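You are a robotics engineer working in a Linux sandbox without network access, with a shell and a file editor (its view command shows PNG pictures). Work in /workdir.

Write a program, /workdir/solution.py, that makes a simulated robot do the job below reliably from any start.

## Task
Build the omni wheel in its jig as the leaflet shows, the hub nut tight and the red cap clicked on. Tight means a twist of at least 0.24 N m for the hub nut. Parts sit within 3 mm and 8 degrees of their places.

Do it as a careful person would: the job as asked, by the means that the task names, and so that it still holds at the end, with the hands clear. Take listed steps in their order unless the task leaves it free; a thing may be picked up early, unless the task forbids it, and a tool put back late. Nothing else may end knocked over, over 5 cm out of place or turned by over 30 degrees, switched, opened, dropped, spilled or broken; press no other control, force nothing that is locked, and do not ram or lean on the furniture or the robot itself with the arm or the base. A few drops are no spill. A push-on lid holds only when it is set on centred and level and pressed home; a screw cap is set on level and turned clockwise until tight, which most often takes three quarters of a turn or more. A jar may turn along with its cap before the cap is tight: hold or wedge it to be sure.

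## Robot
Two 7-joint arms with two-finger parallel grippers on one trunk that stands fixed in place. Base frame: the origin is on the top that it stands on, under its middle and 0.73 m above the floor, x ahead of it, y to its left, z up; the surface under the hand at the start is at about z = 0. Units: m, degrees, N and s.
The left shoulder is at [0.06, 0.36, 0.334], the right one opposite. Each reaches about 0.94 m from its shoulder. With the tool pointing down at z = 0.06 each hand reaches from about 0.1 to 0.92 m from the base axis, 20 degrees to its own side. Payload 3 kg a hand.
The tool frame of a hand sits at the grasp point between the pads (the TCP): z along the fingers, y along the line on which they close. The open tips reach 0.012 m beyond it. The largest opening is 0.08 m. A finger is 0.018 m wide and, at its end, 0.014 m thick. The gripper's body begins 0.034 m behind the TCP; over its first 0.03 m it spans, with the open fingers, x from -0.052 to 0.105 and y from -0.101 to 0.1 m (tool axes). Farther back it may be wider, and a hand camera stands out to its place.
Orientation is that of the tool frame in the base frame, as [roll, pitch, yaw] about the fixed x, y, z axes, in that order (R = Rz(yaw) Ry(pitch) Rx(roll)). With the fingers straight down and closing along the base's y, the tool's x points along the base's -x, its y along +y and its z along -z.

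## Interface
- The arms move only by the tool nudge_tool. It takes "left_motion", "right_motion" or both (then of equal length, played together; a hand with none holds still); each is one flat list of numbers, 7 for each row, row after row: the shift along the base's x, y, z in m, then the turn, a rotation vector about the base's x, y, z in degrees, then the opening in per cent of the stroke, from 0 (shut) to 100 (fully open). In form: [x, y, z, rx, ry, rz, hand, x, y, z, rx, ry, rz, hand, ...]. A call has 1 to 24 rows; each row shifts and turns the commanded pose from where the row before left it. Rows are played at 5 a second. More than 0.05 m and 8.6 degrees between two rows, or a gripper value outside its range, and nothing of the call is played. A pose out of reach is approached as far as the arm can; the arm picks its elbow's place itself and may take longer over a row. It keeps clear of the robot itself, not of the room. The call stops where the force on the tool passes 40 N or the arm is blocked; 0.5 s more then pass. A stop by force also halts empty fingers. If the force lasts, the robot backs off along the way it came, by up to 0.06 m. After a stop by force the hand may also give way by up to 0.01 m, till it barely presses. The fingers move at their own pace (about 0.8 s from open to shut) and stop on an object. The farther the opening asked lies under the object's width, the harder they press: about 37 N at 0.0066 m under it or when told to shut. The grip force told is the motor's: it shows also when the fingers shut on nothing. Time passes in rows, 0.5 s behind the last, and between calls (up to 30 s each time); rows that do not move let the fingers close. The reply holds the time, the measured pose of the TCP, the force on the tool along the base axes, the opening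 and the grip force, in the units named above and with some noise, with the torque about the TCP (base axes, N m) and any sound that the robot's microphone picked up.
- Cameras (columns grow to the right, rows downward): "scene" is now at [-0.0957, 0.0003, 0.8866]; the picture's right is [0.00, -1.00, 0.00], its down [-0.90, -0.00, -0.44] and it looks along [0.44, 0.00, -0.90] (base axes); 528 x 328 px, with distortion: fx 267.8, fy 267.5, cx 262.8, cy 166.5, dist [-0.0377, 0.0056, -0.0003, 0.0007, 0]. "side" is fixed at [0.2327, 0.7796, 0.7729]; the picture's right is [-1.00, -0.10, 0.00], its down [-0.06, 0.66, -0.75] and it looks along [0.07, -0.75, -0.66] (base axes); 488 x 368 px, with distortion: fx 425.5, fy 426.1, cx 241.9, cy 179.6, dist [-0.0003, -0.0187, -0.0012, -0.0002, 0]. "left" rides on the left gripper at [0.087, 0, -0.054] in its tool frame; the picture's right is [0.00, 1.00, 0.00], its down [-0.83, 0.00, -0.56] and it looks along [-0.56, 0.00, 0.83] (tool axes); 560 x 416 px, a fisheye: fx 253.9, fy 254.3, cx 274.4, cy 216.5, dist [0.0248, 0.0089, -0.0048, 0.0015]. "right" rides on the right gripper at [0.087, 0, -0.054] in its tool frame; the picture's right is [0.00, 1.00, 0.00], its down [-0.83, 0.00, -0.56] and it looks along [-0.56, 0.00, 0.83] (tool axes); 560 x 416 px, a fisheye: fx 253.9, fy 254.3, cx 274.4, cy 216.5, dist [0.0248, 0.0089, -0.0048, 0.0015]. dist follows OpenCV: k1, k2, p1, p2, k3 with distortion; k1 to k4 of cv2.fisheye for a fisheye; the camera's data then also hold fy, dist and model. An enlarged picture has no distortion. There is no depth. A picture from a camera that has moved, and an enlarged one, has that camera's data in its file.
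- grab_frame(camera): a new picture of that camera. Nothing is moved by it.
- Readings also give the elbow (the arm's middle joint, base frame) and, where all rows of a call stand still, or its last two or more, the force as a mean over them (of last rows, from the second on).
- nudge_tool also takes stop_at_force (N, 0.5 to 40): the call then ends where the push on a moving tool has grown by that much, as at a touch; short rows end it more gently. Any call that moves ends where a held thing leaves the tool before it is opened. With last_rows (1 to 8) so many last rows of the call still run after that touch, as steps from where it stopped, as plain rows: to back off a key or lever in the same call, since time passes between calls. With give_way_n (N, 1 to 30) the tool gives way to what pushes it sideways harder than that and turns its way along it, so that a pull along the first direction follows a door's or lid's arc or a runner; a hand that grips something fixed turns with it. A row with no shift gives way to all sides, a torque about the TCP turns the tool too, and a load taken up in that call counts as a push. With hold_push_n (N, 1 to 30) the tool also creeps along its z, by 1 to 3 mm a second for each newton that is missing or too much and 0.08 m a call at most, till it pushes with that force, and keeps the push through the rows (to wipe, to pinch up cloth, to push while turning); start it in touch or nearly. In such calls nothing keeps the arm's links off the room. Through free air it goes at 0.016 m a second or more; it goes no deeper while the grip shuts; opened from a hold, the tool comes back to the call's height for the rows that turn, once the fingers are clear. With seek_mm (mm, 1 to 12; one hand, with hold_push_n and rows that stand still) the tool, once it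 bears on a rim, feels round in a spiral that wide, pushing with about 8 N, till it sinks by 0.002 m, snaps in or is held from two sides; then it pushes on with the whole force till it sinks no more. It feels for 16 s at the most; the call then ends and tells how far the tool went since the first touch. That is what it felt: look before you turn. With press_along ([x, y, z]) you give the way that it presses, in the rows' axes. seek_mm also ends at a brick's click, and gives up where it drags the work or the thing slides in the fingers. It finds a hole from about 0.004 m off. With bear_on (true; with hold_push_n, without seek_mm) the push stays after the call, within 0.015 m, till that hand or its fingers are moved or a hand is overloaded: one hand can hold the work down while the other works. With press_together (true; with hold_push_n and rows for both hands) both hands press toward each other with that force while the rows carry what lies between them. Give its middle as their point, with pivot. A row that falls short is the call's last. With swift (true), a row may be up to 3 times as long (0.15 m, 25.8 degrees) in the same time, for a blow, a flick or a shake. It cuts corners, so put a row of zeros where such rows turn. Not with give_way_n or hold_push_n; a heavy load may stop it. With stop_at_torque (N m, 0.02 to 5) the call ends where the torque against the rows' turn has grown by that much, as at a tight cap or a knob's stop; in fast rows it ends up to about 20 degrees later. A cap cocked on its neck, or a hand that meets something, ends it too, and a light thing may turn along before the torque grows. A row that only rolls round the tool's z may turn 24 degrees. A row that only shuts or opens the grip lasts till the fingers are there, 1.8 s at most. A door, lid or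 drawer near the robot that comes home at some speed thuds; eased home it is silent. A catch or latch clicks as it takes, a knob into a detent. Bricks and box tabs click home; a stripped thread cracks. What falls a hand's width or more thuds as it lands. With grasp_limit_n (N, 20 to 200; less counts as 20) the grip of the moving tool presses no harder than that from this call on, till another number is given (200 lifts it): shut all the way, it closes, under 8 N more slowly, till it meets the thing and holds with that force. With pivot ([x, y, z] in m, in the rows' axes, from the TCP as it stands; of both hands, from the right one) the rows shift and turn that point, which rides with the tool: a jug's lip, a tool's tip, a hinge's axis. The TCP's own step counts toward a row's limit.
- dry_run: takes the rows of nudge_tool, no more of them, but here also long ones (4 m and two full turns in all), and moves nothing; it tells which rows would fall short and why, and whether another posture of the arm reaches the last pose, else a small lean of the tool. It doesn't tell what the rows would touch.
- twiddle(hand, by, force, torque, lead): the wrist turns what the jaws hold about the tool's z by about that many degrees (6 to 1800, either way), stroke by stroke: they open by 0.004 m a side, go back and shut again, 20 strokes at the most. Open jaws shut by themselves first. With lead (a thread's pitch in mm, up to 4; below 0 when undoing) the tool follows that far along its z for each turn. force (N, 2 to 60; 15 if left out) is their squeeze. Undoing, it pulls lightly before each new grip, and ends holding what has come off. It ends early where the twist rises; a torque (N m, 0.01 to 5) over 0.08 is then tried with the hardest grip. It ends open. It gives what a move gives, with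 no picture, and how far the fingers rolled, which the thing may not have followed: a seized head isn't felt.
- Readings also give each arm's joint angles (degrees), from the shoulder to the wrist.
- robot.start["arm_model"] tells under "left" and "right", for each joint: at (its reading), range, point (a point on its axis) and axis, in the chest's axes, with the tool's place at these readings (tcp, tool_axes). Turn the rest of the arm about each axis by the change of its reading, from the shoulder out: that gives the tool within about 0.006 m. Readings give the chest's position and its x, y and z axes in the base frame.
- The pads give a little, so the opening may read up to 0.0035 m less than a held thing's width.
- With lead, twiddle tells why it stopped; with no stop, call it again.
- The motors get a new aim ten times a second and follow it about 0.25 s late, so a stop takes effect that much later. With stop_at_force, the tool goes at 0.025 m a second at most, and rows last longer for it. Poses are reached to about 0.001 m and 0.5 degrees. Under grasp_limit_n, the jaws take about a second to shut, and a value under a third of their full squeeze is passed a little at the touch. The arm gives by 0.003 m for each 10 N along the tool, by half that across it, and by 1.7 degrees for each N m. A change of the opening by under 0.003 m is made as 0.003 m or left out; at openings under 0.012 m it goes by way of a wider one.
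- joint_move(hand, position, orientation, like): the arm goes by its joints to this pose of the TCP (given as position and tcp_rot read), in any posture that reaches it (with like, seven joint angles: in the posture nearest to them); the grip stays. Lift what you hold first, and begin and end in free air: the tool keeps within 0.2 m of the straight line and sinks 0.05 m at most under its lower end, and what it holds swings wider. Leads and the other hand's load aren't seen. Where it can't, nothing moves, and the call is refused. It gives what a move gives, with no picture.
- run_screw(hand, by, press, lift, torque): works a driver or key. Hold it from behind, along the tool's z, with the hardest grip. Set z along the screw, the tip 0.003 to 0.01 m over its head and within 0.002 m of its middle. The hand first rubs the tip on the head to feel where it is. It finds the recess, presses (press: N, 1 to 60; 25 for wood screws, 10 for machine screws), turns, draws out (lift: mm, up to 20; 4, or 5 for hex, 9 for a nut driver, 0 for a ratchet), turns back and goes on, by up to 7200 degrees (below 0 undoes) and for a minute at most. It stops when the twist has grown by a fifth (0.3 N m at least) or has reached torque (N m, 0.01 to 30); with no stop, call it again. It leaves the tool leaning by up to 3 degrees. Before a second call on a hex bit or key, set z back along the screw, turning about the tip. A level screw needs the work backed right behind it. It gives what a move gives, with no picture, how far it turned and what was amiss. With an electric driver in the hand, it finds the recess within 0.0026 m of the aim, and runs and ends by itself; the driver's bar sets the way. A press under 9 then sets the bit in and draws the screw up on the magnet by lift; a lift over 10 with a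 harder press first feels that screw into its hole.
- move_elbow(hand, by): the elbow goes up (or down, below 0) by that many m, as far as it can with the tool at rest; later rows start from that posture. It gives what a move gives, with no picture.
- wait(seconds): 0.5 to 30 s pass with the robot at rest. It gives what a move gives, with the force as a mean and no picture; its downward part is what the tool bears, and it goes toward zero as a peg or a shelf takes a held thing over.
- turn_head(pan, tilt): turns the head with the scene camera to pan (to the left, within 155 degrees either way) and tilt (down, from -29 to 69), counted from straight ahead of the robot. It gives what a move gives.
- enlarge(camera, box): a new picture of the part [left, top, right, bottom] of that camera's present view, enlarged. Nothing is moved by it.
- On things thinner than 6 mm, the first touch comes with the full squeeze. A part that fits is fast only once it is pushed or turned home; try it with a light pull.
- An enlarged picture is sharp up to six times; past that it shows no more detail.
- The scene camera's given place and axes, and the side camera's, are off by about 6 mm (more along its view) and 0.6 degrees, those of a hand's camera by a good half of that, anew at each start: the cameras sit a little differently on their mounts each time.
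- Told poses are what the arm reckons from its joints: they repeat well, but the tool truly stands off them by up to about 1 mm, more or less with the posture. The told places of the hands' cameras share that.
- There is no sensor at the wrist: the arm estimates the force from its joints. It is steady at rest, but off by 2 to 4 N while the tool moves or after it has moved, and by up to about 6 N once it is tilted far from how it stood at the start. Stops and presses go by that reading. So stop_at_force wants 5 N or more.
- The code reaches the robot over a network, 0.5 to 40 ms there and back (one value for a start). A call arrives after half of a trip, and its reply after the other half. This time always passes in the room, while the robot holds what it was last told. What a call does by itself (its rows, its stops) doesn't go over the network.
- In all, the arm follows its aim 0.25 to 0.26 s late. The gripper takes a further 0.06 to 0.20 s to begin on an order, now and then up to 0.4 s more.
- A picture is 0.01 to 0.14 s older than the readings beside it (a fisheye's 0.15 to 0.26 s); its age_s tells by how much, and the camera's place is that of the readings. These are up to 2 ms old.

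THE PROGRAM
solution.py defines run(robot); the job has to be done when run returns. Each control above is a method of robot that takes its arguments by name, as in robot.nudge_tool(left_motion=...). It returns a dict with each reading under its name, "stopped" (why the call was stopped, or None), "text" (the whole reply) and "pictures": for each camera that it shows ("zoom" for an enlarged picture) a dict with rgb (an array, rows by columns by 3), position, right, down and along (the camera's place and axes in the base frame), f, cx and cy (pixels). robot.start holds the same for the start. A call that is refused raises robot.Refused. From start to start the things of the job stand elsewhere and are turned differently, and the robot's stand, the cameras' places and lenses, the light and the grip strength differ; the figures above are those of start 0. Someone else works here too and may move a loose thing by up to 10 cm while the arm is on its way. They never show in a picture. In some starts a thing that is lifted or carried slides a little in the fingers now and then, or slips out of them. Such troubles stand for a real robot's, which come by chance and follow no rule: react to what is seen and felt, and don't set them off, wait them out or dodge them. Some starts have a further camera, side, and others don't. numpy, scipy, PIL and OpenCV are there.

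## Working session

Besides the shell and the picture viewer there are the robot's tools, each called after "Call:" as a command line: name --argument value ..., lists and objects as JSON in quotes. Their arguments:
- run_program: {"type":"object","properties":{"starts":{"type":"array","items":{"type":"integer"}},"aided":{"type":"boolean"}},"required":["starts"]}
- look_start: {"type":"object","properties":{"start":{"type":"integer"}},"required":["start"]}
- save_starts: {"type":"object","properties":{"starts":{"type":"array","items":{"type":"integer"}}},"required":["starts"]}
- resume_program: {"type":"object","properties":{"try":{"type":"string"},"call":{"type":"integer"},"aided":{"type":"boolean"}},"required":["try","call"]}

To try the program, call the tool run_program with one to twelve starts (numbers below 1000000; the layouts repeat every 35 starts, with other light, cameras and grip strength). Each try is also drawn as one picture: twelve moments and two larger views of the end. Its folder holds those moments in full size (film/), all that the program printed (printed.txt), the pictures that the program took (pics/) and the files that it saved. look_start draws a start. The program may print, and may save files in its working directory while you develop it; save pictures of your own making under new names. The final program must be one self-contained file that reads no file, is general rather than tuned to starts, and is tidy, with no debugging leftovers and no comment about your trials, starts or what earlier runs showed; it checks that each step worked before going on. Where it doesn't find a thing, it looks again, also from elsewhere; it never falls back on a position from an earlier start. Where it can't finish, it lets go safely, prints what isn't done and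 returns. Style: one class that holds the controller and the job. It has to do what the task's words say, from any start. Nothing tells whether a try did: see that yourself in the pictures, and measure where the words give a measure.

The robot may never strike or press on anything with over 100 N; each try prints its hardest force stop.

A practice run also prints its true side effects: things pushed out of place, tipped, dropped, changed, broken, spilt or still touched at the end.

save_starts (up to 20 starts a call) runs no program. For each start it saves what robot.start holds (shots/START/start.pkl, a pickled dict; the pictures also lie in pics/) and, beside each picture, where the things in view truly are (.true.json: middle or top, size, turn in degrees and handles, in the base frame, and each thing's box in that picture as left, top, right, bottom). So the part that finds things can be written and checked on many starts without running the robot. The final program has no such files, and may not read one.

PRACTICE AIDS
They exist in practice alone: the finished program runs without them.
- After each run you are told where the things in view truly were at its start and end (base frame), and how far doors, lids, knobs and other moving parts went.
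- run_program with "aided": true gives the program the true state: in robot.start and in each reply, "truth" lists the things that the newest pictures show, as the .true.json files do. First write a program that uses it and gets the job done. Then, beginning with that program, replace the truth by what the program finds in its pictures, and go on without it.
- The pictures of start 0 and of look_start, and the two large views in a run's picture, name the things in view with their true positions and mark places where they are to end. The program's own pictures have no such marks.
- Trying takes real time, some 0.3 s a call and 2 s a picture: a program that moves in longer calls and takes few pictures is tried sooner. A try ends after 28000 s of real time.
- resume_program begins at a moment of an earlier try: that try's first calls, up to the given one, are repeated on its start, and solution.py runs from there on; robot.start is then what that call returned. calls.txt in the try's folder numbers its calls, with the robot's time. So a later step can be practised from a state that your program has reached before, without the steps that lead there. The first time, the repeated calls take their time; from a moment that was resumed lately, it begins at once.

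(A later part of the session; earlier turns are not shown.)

```bash
cd /workdir && cat src/f_job.py
```

```text
# ------------------------------------------------------------------ the job

class WheelBuilder:
    """Finds the parts and puts them together in the jig, each with the hand that reaches it best.
    A setback raises RuntimeError and is tried anew; TimeoutError tells that all tries are used up."""

    def __init__(self, robot):
        self.robot, self.state, self.settled = robot, robot.start, True
        self.random = np.random.default_rng(0)
        self.things, self.to_do = make_things(), make_steps()
        self.scene_error = pose()
        self.barred, self.table, self.rack_may_move = [], None, True
        self.clicks, self.twist, self.leaflet_berth = 0, 0.0, 15 * MM
        self.arms = {}
        import os, json; self.drops = json.load(open("/workdir/tmp/drop.json")) if os.path.exists("/workdir/tmp/drop.json") else {}  #DBG
        if robot.start["time"] > 0: return  #DBG
        for hand in HANDS:
            lens = robot.start["pictures"][hand]
            self.arms[hand] = Record(lens=lens, mount=inverse(self.tool(hand)) @ told_camera(lens), twist=np.zeros(6),
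                                     aim=self.tool(hand), opening=STROKE, load=None, trail=[])

    def log(self, *words):  #DBG
        def show(w):  #DBG
            if isinstance(w, np.ndarray) and w.shape == (4, 4):  #DBG
                import warnings; warnings.simplefilter("ignore")  #DBG
                e = Rotation.from_matrix(w[:3, :3]).as_euler("xyz", degrees=True)  #DBG
                return "(%.1f %.1f %.1f | %.1f %.1f %.1f)" % (*(w[:3, 3] / MM), *e)  #DBG
            if isinstance(w, np.ndarray):  #DBG
                return "[" + " ".join(("%.1f" % x).replace(".0", "") for x in w.ravel()) + "]"  #DBG
            return "%.2f" % w if isinstance(w, (float, np.floating)) else str(w)  #DBG
        with open("log.txt", "a") as f:  #DBG
            print("%6.1f" % self.state["time"], *map(show, words), file=f)  #DBG

    def dump(self, k):  #DBG
        import pickle  #DBG
        self.act("wait", seconds=0.5); import resource; self.log("dump", k, "rss", resource.getrusage(0).ru_maxrss >> 10)  #DBG
        pickle.dump(dict(k=k, arms=self.arms, scene_error=self.scene_error, ground=self.table, twist=self.twist, things={t.name: (t.pose, t.slot, t.fixed) for t in self.things.values()}), open("state_%.1f.pkl" % self.state["time"], "wb"))  #DBG

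    def resume(self):  #DBG
        import pickle, glob  #DBG
        if self.arms: return 0  #DBG
        d = pickle.load(open(sorted(glob.glob("/workdir/runs/*/state_%.1f.pkl" % self.state["time"]))[-1], "rb"))  #DBG
        self.arms, self.scene_error, self.table = d["arms"], d["scene_error"], d["ground"]  #DBG
        for n, (p, s, f) in d["things"].items(): t = self.things[n]; t.pose, t.slot, t.fixed, t.belief = p, s if s is None else min(SLOTS, key=lambda x: apart(x, s)), f, 1  #DBG
        self.twist = d.get("twist", 0)  #DBG
        for hand in HANDS: self.arms[hand].aim = self.tool(hand); self.arms[hand].trail = getattr(self.arms[hand], "trail", [])  #DBG
        for n in self.drops.get("astray", []): self.things[n].astray = True  #DBG
        return d["k"] or 1e-9 and -1  #DBG

    def sketch(self, picture, shape, place, others, name):  #DBG
        self.count = getattr(self, "count", 0) + 1  #DBG
        im = np.clip(picture.lens["rgb"][:, :, ::-1] * (120 / max(np.median(picture.lens["rgb"]), 60)), 0, 255).astype(np.uint8).copy()  #DBG
        for p in edges_in(picture, shape, place, others)[0][::2]:  #DBG
            cv2.circle(im, tuple(np.rint(p * 8).astype(int).tolist()), 8, (0, 255, 0), -1, cv2.LINE_AA, 3)  #DBG
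        cv2.imwrite("v%03d_%d_%s.jpg" % (self.count, self.state["time"], name.replace(" ", "_")), im)  #DBG

    # -------------------------------------------------------------- readings and moves

    def tool(self, hand):
        axes = Rotation.from_euler("xyz", self.state[hand + "_tcp_rot"], degrees=True)
        return frame(self.state[hand + "_position"], axes.as_matrix())

    def joints(self, hand):
        return np.array(self.state[hand + "_joint angles"])

    def gap(self, hand):
        return self.state[hand + "_finger_gap"]

    def act(self, control, **arguments):
        """Calls one of the robot's controls; tells whether it ran to its end."""
        self.state, self.settled = getattr(self.robot, control)(**arguments), False
        self.clicks += any(sound in str(self.state.get("heard")) for sound in ("snap", "click"))
        if self.state["stopped"]:  #DBG
            self.log("     stopped:", *[self.tool(h) for h in HANDS if "left the tool" in self.state["stopped"] and self.arms[h].load], str(self.state["stopped"]).replace("the force on the tool changed by as much as was asked; the commanded pose now lies on the row's line, as far along as the tool got", "touch")[:200])  #DBG
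        for text in self.state["text"].split("\n"):  #DBG
            if "sound" in text or "heard" in text:  #DBG
                self.log("     SOUND", text, self.state.get("heard"))  #DBG
        return not self.state["stopped"]

    def settle(self):
        if not self.settled:
            self.act("wait", seconds=0.5)
            self.settled = True

    def rows_to(self, hand, goal, pitch):
        arm = self.arms[hand]
        shift = goal[:3, 3] - arm.aim[:3, 3]
        turn = Rotation.from_matrix(goal[:3, :3] @ arm.aim[:3, :3].T).as_rotvec(degrees=True)
        count = int(max(np.linalg.norm(shift) / pitch, np.linalg.norm(turn) / 6)) + 1
        return np.tile(np.r_[shift / count, turn / count, 100 * arm.opening / STROKE], (count, 1))

    def can_glide(self, hand, goal):
        text = self.robot.dry_run(**{hand + "_motion": self.rows_to(hand, goal, 0.02).ravel().tolist()})["text"]
        if "every row is in reach" not in text:  #DBG
            self.log("     dry run:", text[:300])  #DBG
        return "every row is in reach" in text

    def glide(self, hand, goal, pitch=0.02, **options):
        """Moves the tool along a straight line; tells whether it got to the end."""
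        arm, rows = self.arms[hand], self.rows_to(hand, goal, pitch)
        done = all(self.act("nudge_tool", **{hand + "_motion": rows[k:k + 24].ravel().tolist()}, **options)
                   for k in range(0, len(rows), 24))
        here, way = self.tool(hand), unit(goal[:3, 3] - arm.aim[:3, 3])
        give = 0.4 * abs(self.state[hand + "_force"][2]) * done
        arm.aim = goal if done else frame(goal[:3, 3] + way * (way @ (here[:3, 3] - goal[:3, 3])), goal[:3, :3])
        if not is_within(arm.aim, here, spread(3, 3, 4 + give, 3, 3, 3)):
            self.log("     off aim", arm.aim, here, self.state["text"][-200:])  #DBG
            arm.aim, done = here, False
        return done

    def rise(self, hand, height, pitch=0.02):
        return self.glide(hand, raised(self.arms[hand].aim, height), pitch)

    def roll(self, hand, angle):
        """Turns the tool about its z till the arm's last joint stands at about this angle."""
        turn = (angle - self.joints(hand)[6]) * MIRROR[hand][1]
        for _ in range(3):
            self.glide(hand, self.arms[hand].aim @ pose(yaw=turn / 3))

    def set_fingers(self, hand, opening):
        self.arms[hand].opening = opening
        self.glide(hand, self.arms[hand].aim)

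    def swing(self, hand, joints):
        """Moves the joints straight to a posture, in pieces; tells whether they got there."""
        start = self.joints(hand)
        count = int(np.abs((joints - start) / [40, 30, 40, 30, 50, 50, 90]).max()) + 1
        for posture in np.linspace(start, joints, count + 1)[1:]:
            tool = forward(hand, posture)[0]
            try:
                done = self.act("joint_move", hand=hand, position=tool[:3, 3].tolist(), like=posture.tolist(),
                                orientation=Rotation.from_matrix(tool[:3, :3]).as_euler("xyz", degrees=True).tolist())
            except self.robot.Refused:
                import sys; self.log("     refused", hand, start, posture, sys.exc_info()[1])  #DBG
                return False
            self.arms[hand].aim = tool if done else self.tool(hand)
            if not done:
                self.check_load(hand)
                return False
        self.arms[hand].trail.append(start)
        if np.abs(self.joints(hand) - joints).max() > 10:  #DBG
            self.log("     other posture", hand, joints, self.joints(hand))  #DBG
        return True

    def follow_route(self, hand, joints):
        """Takes an arm to a posture by a clear way; tells whether it got there. Right beside the
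        robot's own body the hand goes straight up and down, as the joints cannot be swung there."""
        height, goal = self.clear_above(hand, self.joints(hand))[0], forward(hand, joints)[0]
        if height:
            self.rise(hand, height)
        height, joints = self.clear_above(hand, joints)
        for attempt in range(9):
            route = self.route(hand, joints, min(attempt, 4))
            if len(route) and all(self.swing(hand, posture) for posture in route):
                return not height or self.can_glide(hand, goal) and self.glide(hand, goal, stop_at_force=12)
        self.log("     NO WAY", hand, self.joints(hand), joints)  #DBG
        return False

    def park(self, hands=HANDS):
        for hand in hands:
            if np.abs(self.joints(hand) - PARKED).max() > 8 and not self.follow_route(hand, PARKED):
                raise RuntimeError(f"the {hand} arm cannot get out of the way")

    def travel(self, way):
        """Takes a hand to the start of a way, with the other one parked; tells whether it got there."""
        self.park([hand for hand in HANDS if hand != way.hand])
        arrived = self.follow_route(way.hand, way.joints)
        if not arrived:
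            self.barred.append((way.hand, way.tool))
        return arrived

    # -------------------------------------------------------------- keeping clear

    def known(self):
        return [thing for thing in self.things.values() if thing.pose is not None]

    def clearance(self, hand, joints, gap, near=None):
        """For each posture, the room that the arm has from the robot and from all else. When it is
        at work near some things, the fingers and their load may touch these and the table."""
        tool, centres = forward(hand, joints)
        load, tips = self.arms[hand].load, finger_balls(gap)
        if load is not None:
            tips = np.vstack([tips, np.insert(carry(load.pose, load.part.shape.points[::9]), 3, 0, axis=1)])
        balls = np.vstack([hand_balls(), tips])
        points = balls[:, :3] @ np.swapaxes(tool[:, :3, :3], 1, 2) + tool[:, None, :3, 3]
        own = [between_balls(points, balls[:, 3], centres[:, UPPER], RADII[UPPER]),
               (from_trunk(points) - balls[:, 3]).min(1), (from_trunk(centres[:, FAR]) - RADII[FAR]).min(1)]
        points, radii = np.concatenate([centres[:, OUTER], points], 1), np.r_[RADII[OUTER], balls[:, 3]]
        other = HANDS[hand == "left"]
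        other_tool, other_centres = forward(other, self.joints(other) if near is None else PARKED)
        own.append(between_balls(points, radii, np.vstack([other_centres, carry(other_tool, [[0, 0, -0.06]])]),
                                 np.r_[RADII, 0.11]) - 0.02)

        def least(distances, may_touch):
            return (distances - radii)[:, :-len(tips) if may_touch else None].min(1)

        room = [least(points[..., 2] - 0.02, False) if near is None else least(points[..., 2], True)]
        for thing in self.known():
            local = carry(inverse(thing.pose), points)
            if thing.name == "leaflet":
                berth = thing.shape.distance(local) - self.leaflet_berth
                room.append(least(np.minimum(berth, 0.26 - local[..., 1]), near))
            if (np.linalg.norm(local - thing.shape.middle, axis=-1) - radii).min() < thing.shape.radius + 0.03:
                room.append(least(thing.shape.distance(local), thing.name in (near or ())))
        return np.stack([np.min(own, 0), np.min(room, 0)], 1)

    def clear_above(self, hand, joints):
        """How far a hand has to rise from a posture to be well clear of the robot, and its posture there."""
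        heights = np.arange(5) * 0.03
        choice = np.array([posture_above(hand, joints, height) for height in heights])
        best = (np.minimum(self.clearance(hand, choice, self.gap(hand))[:, 0], 14 * MM) - heights / 30).argmax()
        return heights[best], choice[best]

    def route(self, hand, end, detour):
        """The shortest clear way to a posture by way of others, among them those that the arm came by.
        A detour shuns the plainest ways."""
        start, gap = self.joints(hand), self.gap(hand)
        nodes = [start, end, PARKED] + self.arms[hand].trail[-4:] * bool(detour)
        for posture in (start, end, (start + end) / 2):
            for level in (0.11, 0.16, 0.22, 0.3, 0.4):
                higher = posture_above(hand, posture, level - forward(hand, posture)[0][2, 3])
                if higher is not posture:
                    nodes.append(posture := higher)
        count = 25 * (1 + detour)
        mixes = self.random.dirichlet([0.7] * 3, count) @ nodes[:3] + self.random.normal(0, 15, (count, 7))
        mixes = np.clip(mixes, LOWEST + 5, HIGHEST - 5)
        x, y, z = forward(hand, mixes)[0][:, :3, 3].T
        nodes = np.vstack([nodes, mixes[(x < 0.68) & ((np.abs(y) < 0.5) | (z > 0.35))]])
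        clear = self.clearance(hand, nodes, gap)
        usable = (clear > (-4 * MM, 15 * MM)).all(1) | (np.arange(len(nodes)) < 3)
        nodes, clear = nodes[usable], clear[usable]
        lengths = np.linalg.norm((nodes[:, None] - nodes) * [1, 1, 1, 1, 0.6, 0.6, 0.3], axis=2) + 10
        lengths *= self.random.uniform(1, 1 + detour, lengths.shape)
        lengths[0, 1] *= not detour
        checked = set()
        while True:
            before, path = dijkstra(lengths, indices=0, return_predecessors=True)[1], [1]
            while path[0] > 0:
                path.insert(0, before[path[0]])
            if path[0] < 0:
                return []
            legs = [leg for leg in zip(path, path[1:]) if leg not in checked]
            if not legs:
                if len(path) > 2:  #DBG
                    self.log("     via", hand, *[forward(hand, nodes[k])[0] for k in path[1:-1]])  #DBG
                return nodes[path[1:]]
            a, b = legs[0]
            checked.add((a, b))
            along = np.linspace(nodes[a], nodes[b], int(lengths[a, b] / 2) + 2)
            need = np.minimum((5 * MM, 25 * MM), np.minimum(clear[a], clear[b]) - 2 * MM)
            if (self.clearance(hand, along, gap) < need).any():
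                lengths[a, b] = lengths[b, a] = 0

    def reach(self, hand, tool, lift=0.0, gap=STROKE, near=()):
        """The best posture from which a hand can go straight down by lift to a pose, or None."""
        if any(hand == other and is_within(tool, place, spread(*[10] * 6)) for other, place in self.barred):
< truncated lines 257-717 >
...turns = np.argmin([abs(rest[2, 2] - place[2, 2]) for rest in part.rests])
                grip, tolls = (part.righters[turns - 1], 0) if turns else (part.grips[0], onward - onward.min())
                again = [least_cost([self.best_way(other, part, place, grip, HOVER, near)]) for other in HANDS]
                way.cost = max(way.cost - 1.5, np.add(again, tolls).min()) + 8 * turns
                way.place, way.slot = place, slot
                ways.append(way)
                if way.cost < 2.5 or len(ways) > 40:
                    break
        if ways and part.pose is None: self.log("set down", part.name, cheapest(ways).place, cheapest(ways).joints, cheapest(ways).cost)  #DBG
        return cheapest(ways)

    def set_down(self, hand):
        """Lays the part in the hand in a free place."""
        load, part = self.arms[hand].load, self.arms[hand].load.part
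        while (way := self.way_to_free_place(hand, part, load.grip)) and not self.travel(way):
            if not self.check_load(hand):
                return
        if way is None:
            raise RuntimeError(f"there is no free place for the {part.name}")
        place, slot = way.place, way.slot
        self.look_at_load(hand)
        if self.check_load(hand):
            if slot is None:
                place = nearest_likeness(part.shape, place, self.tool(hand) @ load.pose)
                self.glide(hand, raised(place, 20 * MM) @ inverse(load.pose), stop_at_force=9)
                self.glide(hand, raised(place, -5 * MM) @ inverse(load.pose), 2 * MM, stop_at_force=6)
            else:
                place = self.look_at_seat(hand, Record(base="rack", seat=slot))
                self.lower(hand, place, 0)
        if self.check_load(hand):
            self.let_go(hand)
            part.pose, part.slot, part.moves, part.astray = place, slot, part.moves + 1, not is_upright(place)
        self.glide(hand, raised(way.tool, HOVER))

    # -------------------------------------------------------------- fitting

    def look_at_load(self, hand):
        """Measures how the part sits in the hand; tells whether it is there, as far as can be seen."""
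        if not self.check_load(hand):
            return False
        load = self.arms[hand].load
        slide = 10 - 8.5 * np.abs(load.grip.pose[:3, 1]) ** 4
        seen = self.measure(hand, load.part, self.tool(hand) @ load.pose,
                            spread(*slide, 0, 12, 0), spread(*slide, 1, 12, 2))
        if seen.score > 0.5 and seen.cover > 0.3:
            load.pose = inverse(seen.picture.tool) @ seen.pose
        return seen.score > 0.5 or seen.cover <= 0.3

    def look_at_seat(self, hand, step):
        """Measures the thing that takes the part in the hand; returns the part's pose on it."""
        load, base = self.arms[hand].load, self.things[step.base]
        turn = 0 if base.name == "hub" else 2
        seen = self.measure(hand, base, base.pose, spread(3, 3, 0, 0, 0, turn), spread(2, 2, 0.3, 0.2, 0.2, turn))
        if seen.score > 0.33:
            self.put(base, seen.pose)
        return nearest_likeness(load.part.shape, base.pose @ step.seat, self.tool(hand) @ load.pose)

    def lower(self, hand, seat, depth):
        """Feeds the part in the hand down to a height over its seat. Where it meets an edge, it pecks
        round the spot at which it sank deepest. Tells whether it got there."""
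        load = self.arms[hand].load

        def height():
            return (self.tool(hand) @ load.pose)[2, 3] - seat[2, 3]

        self.glide(hand, raised(seat, height()) @ inverse(load.pose))
        self.glide(hand, raised(seat, load.part.entry + 3 * MM) @ inverse(load.pose), stop_at_force=9)
        target, centre, lowest, count, slack = seat, seat, np.inf, 0, load.part.slack
        for peck in range(14):
            self.glide(hand, raised(target, depth - 1.5 * MM) @ inverse(load.pose), 2 * MM, stop_at_force=7)
            self.log("   peck", peck, "height", height() / MM, "err", ((self.tool(hand) @ load.pose)[:2, 3] - seat[:2, 3]) / MM, np.array(self.state[hand + "_force"]))  #DBG
            if not self.check_load(hand) or height() > depth + slack and not self.look_at_load(hand):
                return False
            if height() < depth + slack:
                return True
            if height() < lowest - 0.6 * MM:
                centre, lowest, count = target, height(), 0
            count += 1
            aside = 0.6 * np.sqrt(count) * spin(2, 137.5 * peck)[:2, 0]
            target = pose(*(aside * MM)) @ centre @ pose(yaw=0.8 * np.sin(2.1 * peck))
            self.rise(hand, 2 * MM)
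            self.glide(hand, raised(target, height()) @ inverse(load.pose))
        return False

    def let_go(self, hand):
        """Opens the fingers; a part that could roll away first comes to rest between them."""
        arm = self.arms[hand]
        part = arm.load.part
        part.pose = self.tool(hand) @ arm.load.pose
        if not is_upright(part.pose):
            self.set_fingers(hand, arm.load.grip.width + 2 * MM)
            self.act("wait", seconds=2)
        self.set_fingers(hand, arm.load.grip.opening)
        arm.load = None

    def bring_to_seat(self, hand, step):
        """Lowers the part in the hand onto its seat; returns that, or None if it does not get there."""
        load = self.arms[hand].load
        part, is_fastener = load.part, load.part.name in ("nut", "cap")
        way = self.way_to_seat(hand, part, load.grip, step)
        self.log("fit", part.name, hand, *([way.tool, way.joints, way.cost] if way else []))  #DBG
        if not (way and self.travel(way)):
            return None
        slip = spread(2, 2, 6, 3, 3, 9) if is_fastener else spread(8, 2, 12, 3, 8, 9)
        for _ in range(3):
            if not (self.look_at_load(hand) and is_within(inverse(load.grip.pose), load.pose, slip)):
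                return None
            seat = self.look_at_seat(hand, step)
            if self.lower(hand, seat, part.entry if is_fastener else part.let_go):
                return seat
            self.rise(hand, seat[2, 3] + part.hover - (self.tool(hand) @ load.pose)[2, 3])
        return None

    def push_home(self, hand, part, force, stir):
        """Presses on a part's highest point with the shut fingers, which stir round by so much."""
        top = max(carry(part.pose, part.tops), key=lambda point: point[2])
        near = [thing.name for thing in self.known() if thing.fixed] + [part.name]
        ways = [self.reach(hand, pose(*top, yaw) @ pose(z=12 * MM) @ DOWN, HOVER, 0, near) for yaw in range(0, 360, 15)]
        way = cheapest(ways)
        self.log("   push home", top / MM, way and way.tool)  #DBG
        if way and self.travel(way):
            self.set_fingers(hand, 0)
            self.glide(hand, raised(way.tool, 3 * MM), stop_at_force=9)
            ring = np.vstack([np.zeros((4, 3)), stir * spin(2, np.arange(0, 360, 30))[..., 0], np.zeros((2, 3))])
            rows = np.pad(np.diff(ring, axis=0), ((0, 0), (0, 4)))
            self.act("nudge_tool", **{hand + "_motion": rows.ravel().tolist()}, hold_push_n=force)
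            self.log("   pushed", self.tool(hand), np.array(self.state[hand + "_force"]))  #DBG
            self.arms[hand].aim = self.tool(hand)
            self.glide(hand, raised(way.tool, HOVER))
            self.set_fingers(hand, STROKE)

    def see_home(self, hand, part, seat, clicks):
        """Makes sure that a part sits in its seat, with a push if need be; tells whether it does.
        The cap should also have added to the clicks heard."""
        for attempt in range(4):
            seen = self.measure(hand, part, seat, spread(3, 3, 4, 0, 0, 4), spread(3, 3, 3, 3, 4, 4))
            if seen.score < 0.5:
                seen = self.measure(hand, part, raised(seat, part.entry / 2),
                                    spread(9, 9, 4 + part.entry / 2 / MM, 0, 0, 6), spread(9, 9, 30, 4, 4, 6))
            if seen.score < 0.4:
                break
            part.pose = seen.pose
            is_silent = part.name == "cap" and self.clicks == clicks and not attempt
            if is_within(seat, seen.pose, part.leeway) and not is_silent:
                part.pose = pose(*seen.pose[:2, 3], seat[2, 3], yaw_of(seen.pose))
                return True
            self.log("NOT SEATED")  #DBG
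            if attempt < 3:
                self.push_home(hand, part, *((30, 0) if part.name == "cap" else (7, (1.5 + 1.5 * attempt) * MM)))
        return False

    def fit_part(self, hand, step):
        """Sets the part in the hand on its seat; tells whether it is there."""
        load, clicks = self.arms[hand].load, self.clicks
        part, seat = load.part, self.bring_to_seat(hand, step)
        if seat is not None:
            goal = seat @ inverse(load.pose)
            if part.name == "nut":
                self.screw_on(hand, goal)
            else:
                if part.name == "cap":
                    self.glide(hand, raised(goal, -10 * MM), MM, stop_at_force=34)
                    self.log("   press", (self.tool(hand)[2, 3] - goal[2, 3]) / MM, np.array(self.state[hand + "_force"]))  #DBG
                    self.glide(hand, goal)
                self.let_go(hand)
            self.rise(hand, goal[2, 3] + part.let_go + 50 * MM - self.arms[hand].aim[2, 3])
        elif self.check_load(hand):
            self.set_down(hand)
            return False
        else:
            seat = nearest_likeness(part.shape, self.things[step.base].pose @ step.seat, part.pose)
            if part.name == "nut" or apart(part.pose, seat) > 0.01:
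                return False
            self.set_fingers(hand, load.grip.opening)
        part.fixed = self.see_home(hand, part, seat, clicks) and not (part.name == "nut" and self.twist < TIGHT_ENOUGH)
        part.astray = not part.fixed
        return part.fixed

    def turn_on(self, hand):
        """Turns the tool a little in the way that tightens; returns the twist that it feels."""
        self.glide(hand, self.arms[hand].aim @ pose(yaw=2))
        return self.state[hand + "_ft_torque"][2]

    def tighten(self, hand, wrist):
        """Turns the nut on with a hard grip, a little at a time, past this angle of the last joint;
        returns the highest twist that it bore."""
        opening, twists = self.arms[hand].opening, []
        self.roll(hand, np.clip(wrist, LOWEST[6] + 70, HIGHEST[6] - 70) - 50 * MIRROR[hand][1])
        idle = np.median([self.turn_on(hand) for _ in range(5)])
        self.set_fingers(hand, 0)
        while len(twists) < 45 and max(twists, default=0) < TIGHT:
            twists.append(self.turn_on(hand) - idle)
        self.log("      twists", idle, np.rint(np.array(twists) * 100))  #DBG
        self.set_fingers(hand, opening)
        return max(twists)

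    def screw_on(self, hand, goal):
        """Runs the nut down the stud, watching how far it has come, and tightens it."""
        arm, wrist = self.arms[hand], self.joints(hand)[6]
        nut, seat = arm.load.part, goal @ arm.load.pose
        self.glide(hand, raised(goal, nut.entry - 4 * MM), MM, stop_at_force=5)
        height = self.tool(hand)[2, 3] - goal[2, 3]
        self.log("   touch at", height / MM, np.array(self.state[hand + "_force"]))  #DBG
        centred = seat @ arm.load.grip.pose
        nut.pose, arm.opening, arm.load = seat, arm.load.grip.opening, None
        for _ in range(10):
            runs_freely = self.act("twiddle", hand=hand, by=720, force=20, torque=0.1, lead=1.5)
            arm.aim = self.tool(hand)
            self.log("   twiddle", arm.aim, self.state["fingers rolled"], self.state["strokes"], self.joints(hand))  #DBG
            expected = raised(seat, max(height - 2 * MM, 0))
            seen = self.measure(hand, nut, expected, spread(3, 3, 5), spread(3, 3, 5, 1, 1))
            if seen.score < 0.3:
                return
            height = seen.pose[2, 3] - seat[2, 3]
            self.glide(hand, raised(nearest_likeness(nut.shape, centred, arm.aim), height))
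            if not runs_freely and height < 1.5 * MM:
                self.twist = max(self.twist, self.tighten(hand, wrist))
                if self.twist >= TIGHT_ENOUGH:
                    return
        raise TimeoutError("the nut does not come tight")

    # -------------------------------------------------------------- the whole job

    def do_step(self, step):
        self.log("STEP", step.title)  #DBG
        for _ in range(25):
            way = self.choose(step)
            if not (way and self.pick(way)):
                continue
            if not way.is_final:
                self.set_down(way.hand)
            elif self.fit_part(way.hand, step):
                return
        raise TimeoutError(f"all tries with the {step.title} failed")

    def withdraw(self):
        """Lays down what the hands hold, if need be right where they are, and takes them out of the way."""
        for hand in filter(self.check_load, HANDS):
            with suppress(RuntimeError, self.robot.Refused):
                self.set_down(hand)
            if self.check_load(hand):
                self.glide(hand, raised(self.arms[hand].aim, -self.tool(hand)[2, 3]), stop_at_force=6)
                self.arms[hand].load.part.astray = True
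                self.let_go(hand)
                self.rise(hand, HOVER)
        self.park()

    def go_on(self):
        """Goes on with the job from where it stands."""
        first = self.resume()  #DBG
        if first: self.to_do = self.to_do[max(first, 0):]  #DBG
        if self.table is None:
            self.take_stock()
        if "flip" in self.drops: return self.test_flip()  #DBG
        while self.to_do:
            self.dump(15 - len(self.to_do))  #DBG
            if 15 - len(self.to_do) >= self.drops.get("until", 99): break  #DBG
            self.do_step(self.to_do[0])
            del self.to_do[0]

    def trouble_with(self, action):
        """Runs an action; prints and returns the trouble that ends it, if any does."""
        try:
            action()
        except (RuntimeError, TimeoutError, ValueError, self.robot.Refused) as trouble:
            import traceback; self.log("FAILED", trouble, traceback.format_exc())  #DBG
            print(f"Setback: {trouble}.")
            return trouble
        return None

    def build(self):
        """Does the job; after a setback, the hands withdraw and start afresh, a little less shy of the leaflet."""
        for _ in range(4):
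            troubles = [self.trouble_with(self.go_on), self.trouble_with(self.withdraw)]
            if not any(troubles) or isinstance(troubles[0], TimeoutError):
                break
            self.barred, self.leaflet_berth = [], 0.7 * self.leaflet_berth
        if self.to_do:
            print(f"Not done: {', '.join(step.title for step in self.to_do)}.")
        else:
            print(f"The wheel is built; the nut bore a twist of {self.twist:.2f} N m.")


def run(robot):
    WheelBuilder(robot).build()
```

```bash
cd /workdir && sed -n 250,500p src/f_job.py
```

```text
            need = np.minimum((5 * MM, 25 * MM), np.minimum(clear[a], clear[b]) - 2 * MM)
            if (self.clearance(hand, along, gap) < need).any():
                lengths[a, b] = lengths[b, a] = 0

    def reach(self, hand, tool, lift=0.0, gap=STROKE, near=()):
        """The best posture from which a hand can go straight down by lift to a pose, or None."""
        if any(hand == other and is_within(tool, place, spread(*[10] * 6)) for other, place in self.barred):
            return None
        if tool[2, 2] > -0.1 or carry(tool, FINGERTIPS)[:, 2].min() < -1.5 * MM:
            return None
        ends = []
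        for place in (tool, raised(tool, lift)):
            choice = postures(hand, place)
            choice = choice[awkwardness(choice) < 9]
            if not len(choice):
                return None
            clear = self.clearance(hand, choice, gap, near)
            cost = awkwardness(choice) + 2 * (np.maximum(0, 1 - clear / (15 * MM)) ** 2).sum(1)
            ends.append((choice, np.where((clear > (-14 * MM, 0)).all(1), cost, np.inf)))
        (low, low_cost), (high, high_cost) = ends
        change = np.abs(low[:, None] - high).max(2)
        cost = (low_cost[:, None] + high_cost) / 2 + (change / 35) ** 3 + np.abs(high - self.joints(hand)).sum(1) / 500
        best = np.unravel_index(cost.argmin(), cost.shape)
        return Record(hand=hand, tool=tool, joints=high[best[1]], cost=cost[best]) if cost[best] < 15 else None

    def best_way(self, hand, part, place, grip, lift, near):
        """The best way for a hand to a grip on a part that is at a place, or None."""
        return cheapest([self.reach(hand, likeness @ grip.pose, lift, grip.opening, near)
                         for likeness in likenesses(part.shape, place)])

    def way_to_seat(self, hand, part, grip, step):
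        seat = raised(self.things[step.base].pose @ step.seat, part.let_go)
        near = [thing.name for thing in self.known() if thing.fixed]
        return self.best_way(hand, part, seat, grip, part.hover - part.let_go, near)

    def touching(self, part, place):
        """The names of a part and of the things that it touches at a place."""
        return [part.name] + [thing.name for thing in self.known() if thing.name != "leaflet" and
                              thing.shape.distance(carry(inverse(thing.pose) @ place, part.shape.points)).min() < MM]

    def way_to_part(self, hand, part, grip):
        way = self.best_way(hand, part, part.pose, grip, HOVER, self.touching(part, part.pose))
        if way:
            way.part, way.grip = part, grip
            way.cost += grip.cost
        return way

    # -------------------------------------------------------------- looking

    def view(self, hand):
        arm = self.arms[hand]
        return make_view(arm.lens, twisted(self.tool(hand) @ arm.mount, arm.twist))

    def enlarge(self, camera, box):
        self.settle()
        data = self.robot.enlarge(camera=camera, box=box.tolist())["pictures"]["zoom"]
        if camera == "scene":
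            return make_picture(data, self.scene_error @ told_camera(data))
        picture = make_picture(data, twisted(told_camera(data), self.arms[camera].twist))
        picture.tool = told_camera(data) @ inverse(self.arms[camera].mount)
        return picture

    def blockers(self, hand, name):
        """What may stand between a hand's camera and a thing."""
        tool, load = self.tool(hand), self.arms[hand].load
        others = [(thing.shape, thing.pose) for thing in self.known()
                  if thing.name != name and apart(thing.pose, tool) < 0.13]
        if load is not None and load.part.name != name:
            others.append((load.part.shape, tool @ load.pose))
        return others + [(fingers_shape(self.gap(hand)), tool)]

    def measure(self, hand, thing, prior, span, sigma):
        """Fits a thing in a close-up of the place where it should be."""
        shape, telling = self.shape_of(thing), np.r_[np.ones(4), thing.name not in ROLLERS, thing.shape.period > 0]
        box = box_round(self.view(hand), carry(prior, shape.points), 4 * MM + span[:3].max())
        if box is None:
            raise RuntimeError(f"the {hand} camera does not face the {thing.name}")
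        picture = self.enlarge(hand, box)
        others = self.blockers(hand, thing.name)
        seen = max((fit(picture, shape, prior, share * span * telling, sigma * telling, others)
                    for share in (0, 0.3, 1)), key=lambda seen: seen.score)
        seen.picture = picture
        self.log("   see", thing.name, seen.pose, "off", twist_between(prior, seen.pose) / spread(*[1] * 6), "score", seen.score, "cover", seen.cover)  #DBG
        self.sketch(picture, shape, seen.pose, self.blockers(hand, thing.name), thing.name)  #DBG
        import pickle; pickle.dump(dict(name=thing.name, hand=hand, lens=picture.lens, camera=picture.camera, tool=picture.tool, prior=prior, span=span, sigma=sigma, pose=seen.pose, score=seen.score, gap=self.gap(hand), time=self.state["time"], poses={t.name: t.pose for t in self.known()}, slots=[t.name for t in self.things.values() if t.slot is not None], load=self.arms[hand].load and (self.arms[hand].load.part.name, self.arms[hand].load.pose)), open("m%03d.pkl" % self.count, "wb"))  #DBG
        return seen

    def shape_of(self, thing):
        """What is to be seen of a thing: the rack comes with its rollers."""
        if thing.name != "rack":
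            return thing.shape
        rollers = [(part.shape, part.slot) for part in self.things.values() if part.slot is not None]
        return joined([(thing.shape, pose())] + rollers, thing.shape.period)

    def put(self, thing, place):
        """Notes where a thing is; the rollers in the rack go with it."""
        thing.pose = place if thing.pose is None else nearest_likeness(thing.shape, place, thing.pose)
        for part in self.things.values():
            if thing.name == "rack" and part.slot is not None:
                part.pose = thing.pose @ part.slot

    def plan_view(self, camera, view, low, high, tiles, pitch):
        """A plan of the table between two corners, from enlarged tiles of a camera's view."""
        x, y = np.meshgrid(*np.linspace(low, high, 25).T)
        box = box_round(view, np.stack([x.ravel(), y.ravel(), 0 * x.ravel()], 1), 0.01)
        plan = make_plan([self.enlarge(camera, tile) for tile in tiles_of(box, tiles)],
                         low - 0.05, high + (0.25, 0.1), pitch)
        for hand in HANDS:
            column = np.array([(0, -0.36, 0.03), (0.06, -0.36, 0.03), (0.06, -0.36, 0.12), (0.06, -0.36, 0.22)])
            for centre in np.vstack([column * MIRROR[hand], forward(hand, self.joints(hand))[1]]):
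                rule_out(plan, centre + 0.06 * np.vstack([np.eye(3), -np.eye(3)]))
        rule_out(plan, np.array(list(itertools.product((-0.1, 0.06), (-0.03, 0.03), (0, 0.12)))))
        rule_out(plan, arc(65, 0)[:, :3] * MM)
        return plan

    def identify(self, plan, wanted, low, high):
        """Looks for things in a plan view, one after the other; tells which of them remain in doubt."""
        for thing in self.known():
            if thing.name not in wanted and thing.belief > thing.least:
                rule_out(plan, carry(thing.pose, thing.shape.points))
        for thing in (self.things[name] for name in wanted):
            shape, hits = self.shape_of(thing), []
            for rest in thing.rests[:None if thing.astray or thing.misses else 1]:
                if thing.astray or all(seen.score < thing.least for seen in hits):
                    hits += [seen for seen in hunt(plan, shape, rest, low, high, 6)
                             if (not thing.colour or has_colour(plan, shape, seen.pose, thing.colour))
                             and sum(apart(seen.pose, miss) < 0.02 for miss in thing.misses) < 2]
            self.log("      hits", thing.name, *["%.2f(%.0f %.0f %.0f up%.1f)" % (s.score, *(s.pose[:2, 3] / MM), yaw_of(s.pose), s.pose[2, 2]) for s in sorted(hits, key=lambda s: -s.score)[:3]])  #DBG
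            best = max(hits, key=lambda seen: seen.score, default=None)
            if best and best.score > min(thing.least, thing.belief):
                self.put(thing, best.pose)
                thing.belief = best.score
                if best.score > thing.least:
                    rule_out(plan, carry(thing.pose, shape.points))
        cv2.imwrite("plan_%d.jpg" % self.state["time"], np.clip(plan.lens["rgb"][:, :, ::-1] * (0.8 + 0.5 * plan.open[..., None]), 0, 255).astype(np.uint8))  #DBG
        return [name for name in wanted if self.things[name].belief <= self.things[name].least]

    def survey(self, wanted):
        """Looks over the whole table with the head's camera; tells what remains in doubt."""
        self.park()
        self.act("turn_head", pan=0, tilt=64)
        self.settle()
        data = self.robot.grab_frame(camera="scene")["pictures"]["scene"]
        view = make_view(data, self.scene_error @ told_camera(data))
        plan = self.plan_view("scene", view, TABLE_LOW, TABLE_HIGH, 3, 1.25 * MM)
        return self.identify(plan, wanted, TABLE_LOW, TABLE_HIGH)

    def look_round(self, wanted):
        """Looks with the hands' cameras where the arms' columns hide the table from the head."""
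        for hand in HANDS:
            y = -0.52 * MIRROR[hand][1]
            way = wanted and self.reach(hand, pose(0.36, y, 0.32, 180) @ DOWN)
            if way and self.travel(way):
                low, high = np.array([-0.08, y - 0.2]), np.array([0.5, y + 0.2])
                wanted = self.identify(self.plan_view(hand, self.view(hand), low, high, 2, MM), wanted, low, high)
        return wanted

    def look_near(self, thing, points):
        """Looks down round points of the table with a hand's camera till a thing is seen; tells whether it is."""
        for point in map(np.array, points):
            cameras = [pose(*point, 0.3, yaw) @ DOWN @ pose(pitch=-20) for yaw in range(0, 360, 45)]
            way = cheapest([self.reach(hand, camera @ pose(*-self.arms[hand].mount[:3, 3]))
                            for hand in HANDS for camera in cameras])
            if way and self.travel(way):
                plan = self.plan_view(way.hand, self.view(way.hand), point - 0.16, point + 0.16, 2, MM)
                if not self.identify(plan, [thing.name], point - 0.15, point + 0.15):
                    return True
        return False

    def search_again(self, thing):
        """Looks for a thing that is not where it was: near by if it fell, then for all the loose
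        things anew, and at last all over the table from close up."""
        thing.belief, thing.pose = NO_BELIEF, None
        last_place = [miss[:2, 3] for miss in thing.misses[:1]]
        if thing.astray and self.look_near(thing, last_place):
            return
        wanted = [other.name for other in self.things.values() if not other.fixed and other.slot is None]
        wanted.sort(key=lambda name: name != thing.name or len(thing.misses) < 3)
        if thing.name in self.survey(wanted) and self.look_round([thing.name]):
            self.look_near(thing, last_place + TABLE_GRID * (len(thing.misses) < 6))
        if thing.pose is None:
            raise RuntimeError(f"the {thing.name} is nowhere to be seen")

    def calibrate(self, hand):
        """Finds how a hand's camera sits on its mount by looking at the jig from all sides;
        returns the jig's pose."""
        arm, jig = self.arms[hand], self.things["jig"]
        away = unit((jig.pose[:3, 3] - SHOULDER * MIRROR[hand])[:2])
        for shift in (0, 0.04, 0.08):
            over = pose(*(jig.pose[:2, 3] + shift * away), 0.14, yaw_of(jig.pose))
            ways = [self.reach(hand, over @ pose(yaw=yaw) @ DOWN) for yaw in range(0, 360, 45)]
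            ways = sorted((way for way in ways if way and way.cost < 6), key=lambda way: way.joints[6])
            if len(ways) >= 4:
                break
        sightings, guess = [], jig.pose
        for k in sorted({round(share * (len(ways) - 1)) for share in np.linspace(0, 1, 4) if ways}):
            if not self.travel(ways[k]):
                continue
            doubt = 14 if sightings else 28
            seen = self.measure(hand, jig, guess, spread(doubt, doubt, 18, 0, 0, 3), spread(20, 20, 12, 0.6, 0.6, 3))
            if seen.score > 0.4:
                sightings.append((seen.picture.camera, inverse(seen.picture.camera) @ seen.pose, seen.information))
                guess = pose(*seen.pose[:2, 3], 0, yaw_of(seen.pose))
        if len(sightings) < 2:
            raise RuntimeError("the jig was not seen from near by")
        arm.twist, place, agreeing = solve_mount(sightings, guess)
        if agreeing < 2:
            raise RuntimeError(f"the {hand} camera's views of the jig do not agree")
        self.log("calibrated", hand, arm.twist / spread(*[1] * 6), place)  #DBG
        return place

    def take_stock(self):
        """Finds all the things, and sets the head's camera right by what the hands see of the jig."""
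        self.survey([name for name in self.things if name not in ROLLERS])
        for thing in (self.things["leaflet"], self.things["jig"]):
            if thing.belief <= thing.least:
                self.search_again(thing)
            thing.fixed = True
        for hand in HANDS:
            correction = self.calibrate(hand) @ inverse(self.things["jig"].pose)
            self.scene_error = correction @ self.scene_error
            for thing in self.known():
                thing.pose = correction @ thing.pose
        self.look_round([thing.name for thing in self.things.values()
                         if thing.belief <= thing.least and thing.slot is None and not thing.fixed])
        points = np.vstack([carry(thing.pose, thing.shape.points) for thing in self.known()]
                           + [(0.06, -0.45, 0), (0.06, 0.45, 0)])
        self.table = cv2.convexHull(points[points[:, 2] < 0.03, :2].astype(np.float32))

    # -------------------------------------------------------------- picking

    def ways_for(self, step, parts):
        """The ways to parts for a step: with grips that lead on to the seat, or else with movers."""
        ways = []
        for hand, grip in itertools.product(HANDS, parts[0].grips):
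            onward = self.way_to_seat(hand, parts[0], grip, step)
            for way in filter(None, [self.way_to_part(hand, part, grip) for part in parts if onward]):
                way.cost, way.is_final = way.cost + onward.cost, True
                ways.append(way)
        if least_cost(ways) > 7:
            for hand, part, grip in itertools.product(HANDS, parts, parts[0].movers):
                if way := self.way_to_part(hand, part, grip):
                    way.cost, way.is_final = way.cost + 5 + 2 * part.moves, False
                    ways.append(way)
        return ways

    def choose(self, step):
        """The best way to a part for this step, or None if a guess at its place has to be dropped."""
        parts = [self.things[name] for name in step.parts if not self.things[name].fixed]
        parts = [part for part in parts if part.astray] or parts
        for part in parts:
```

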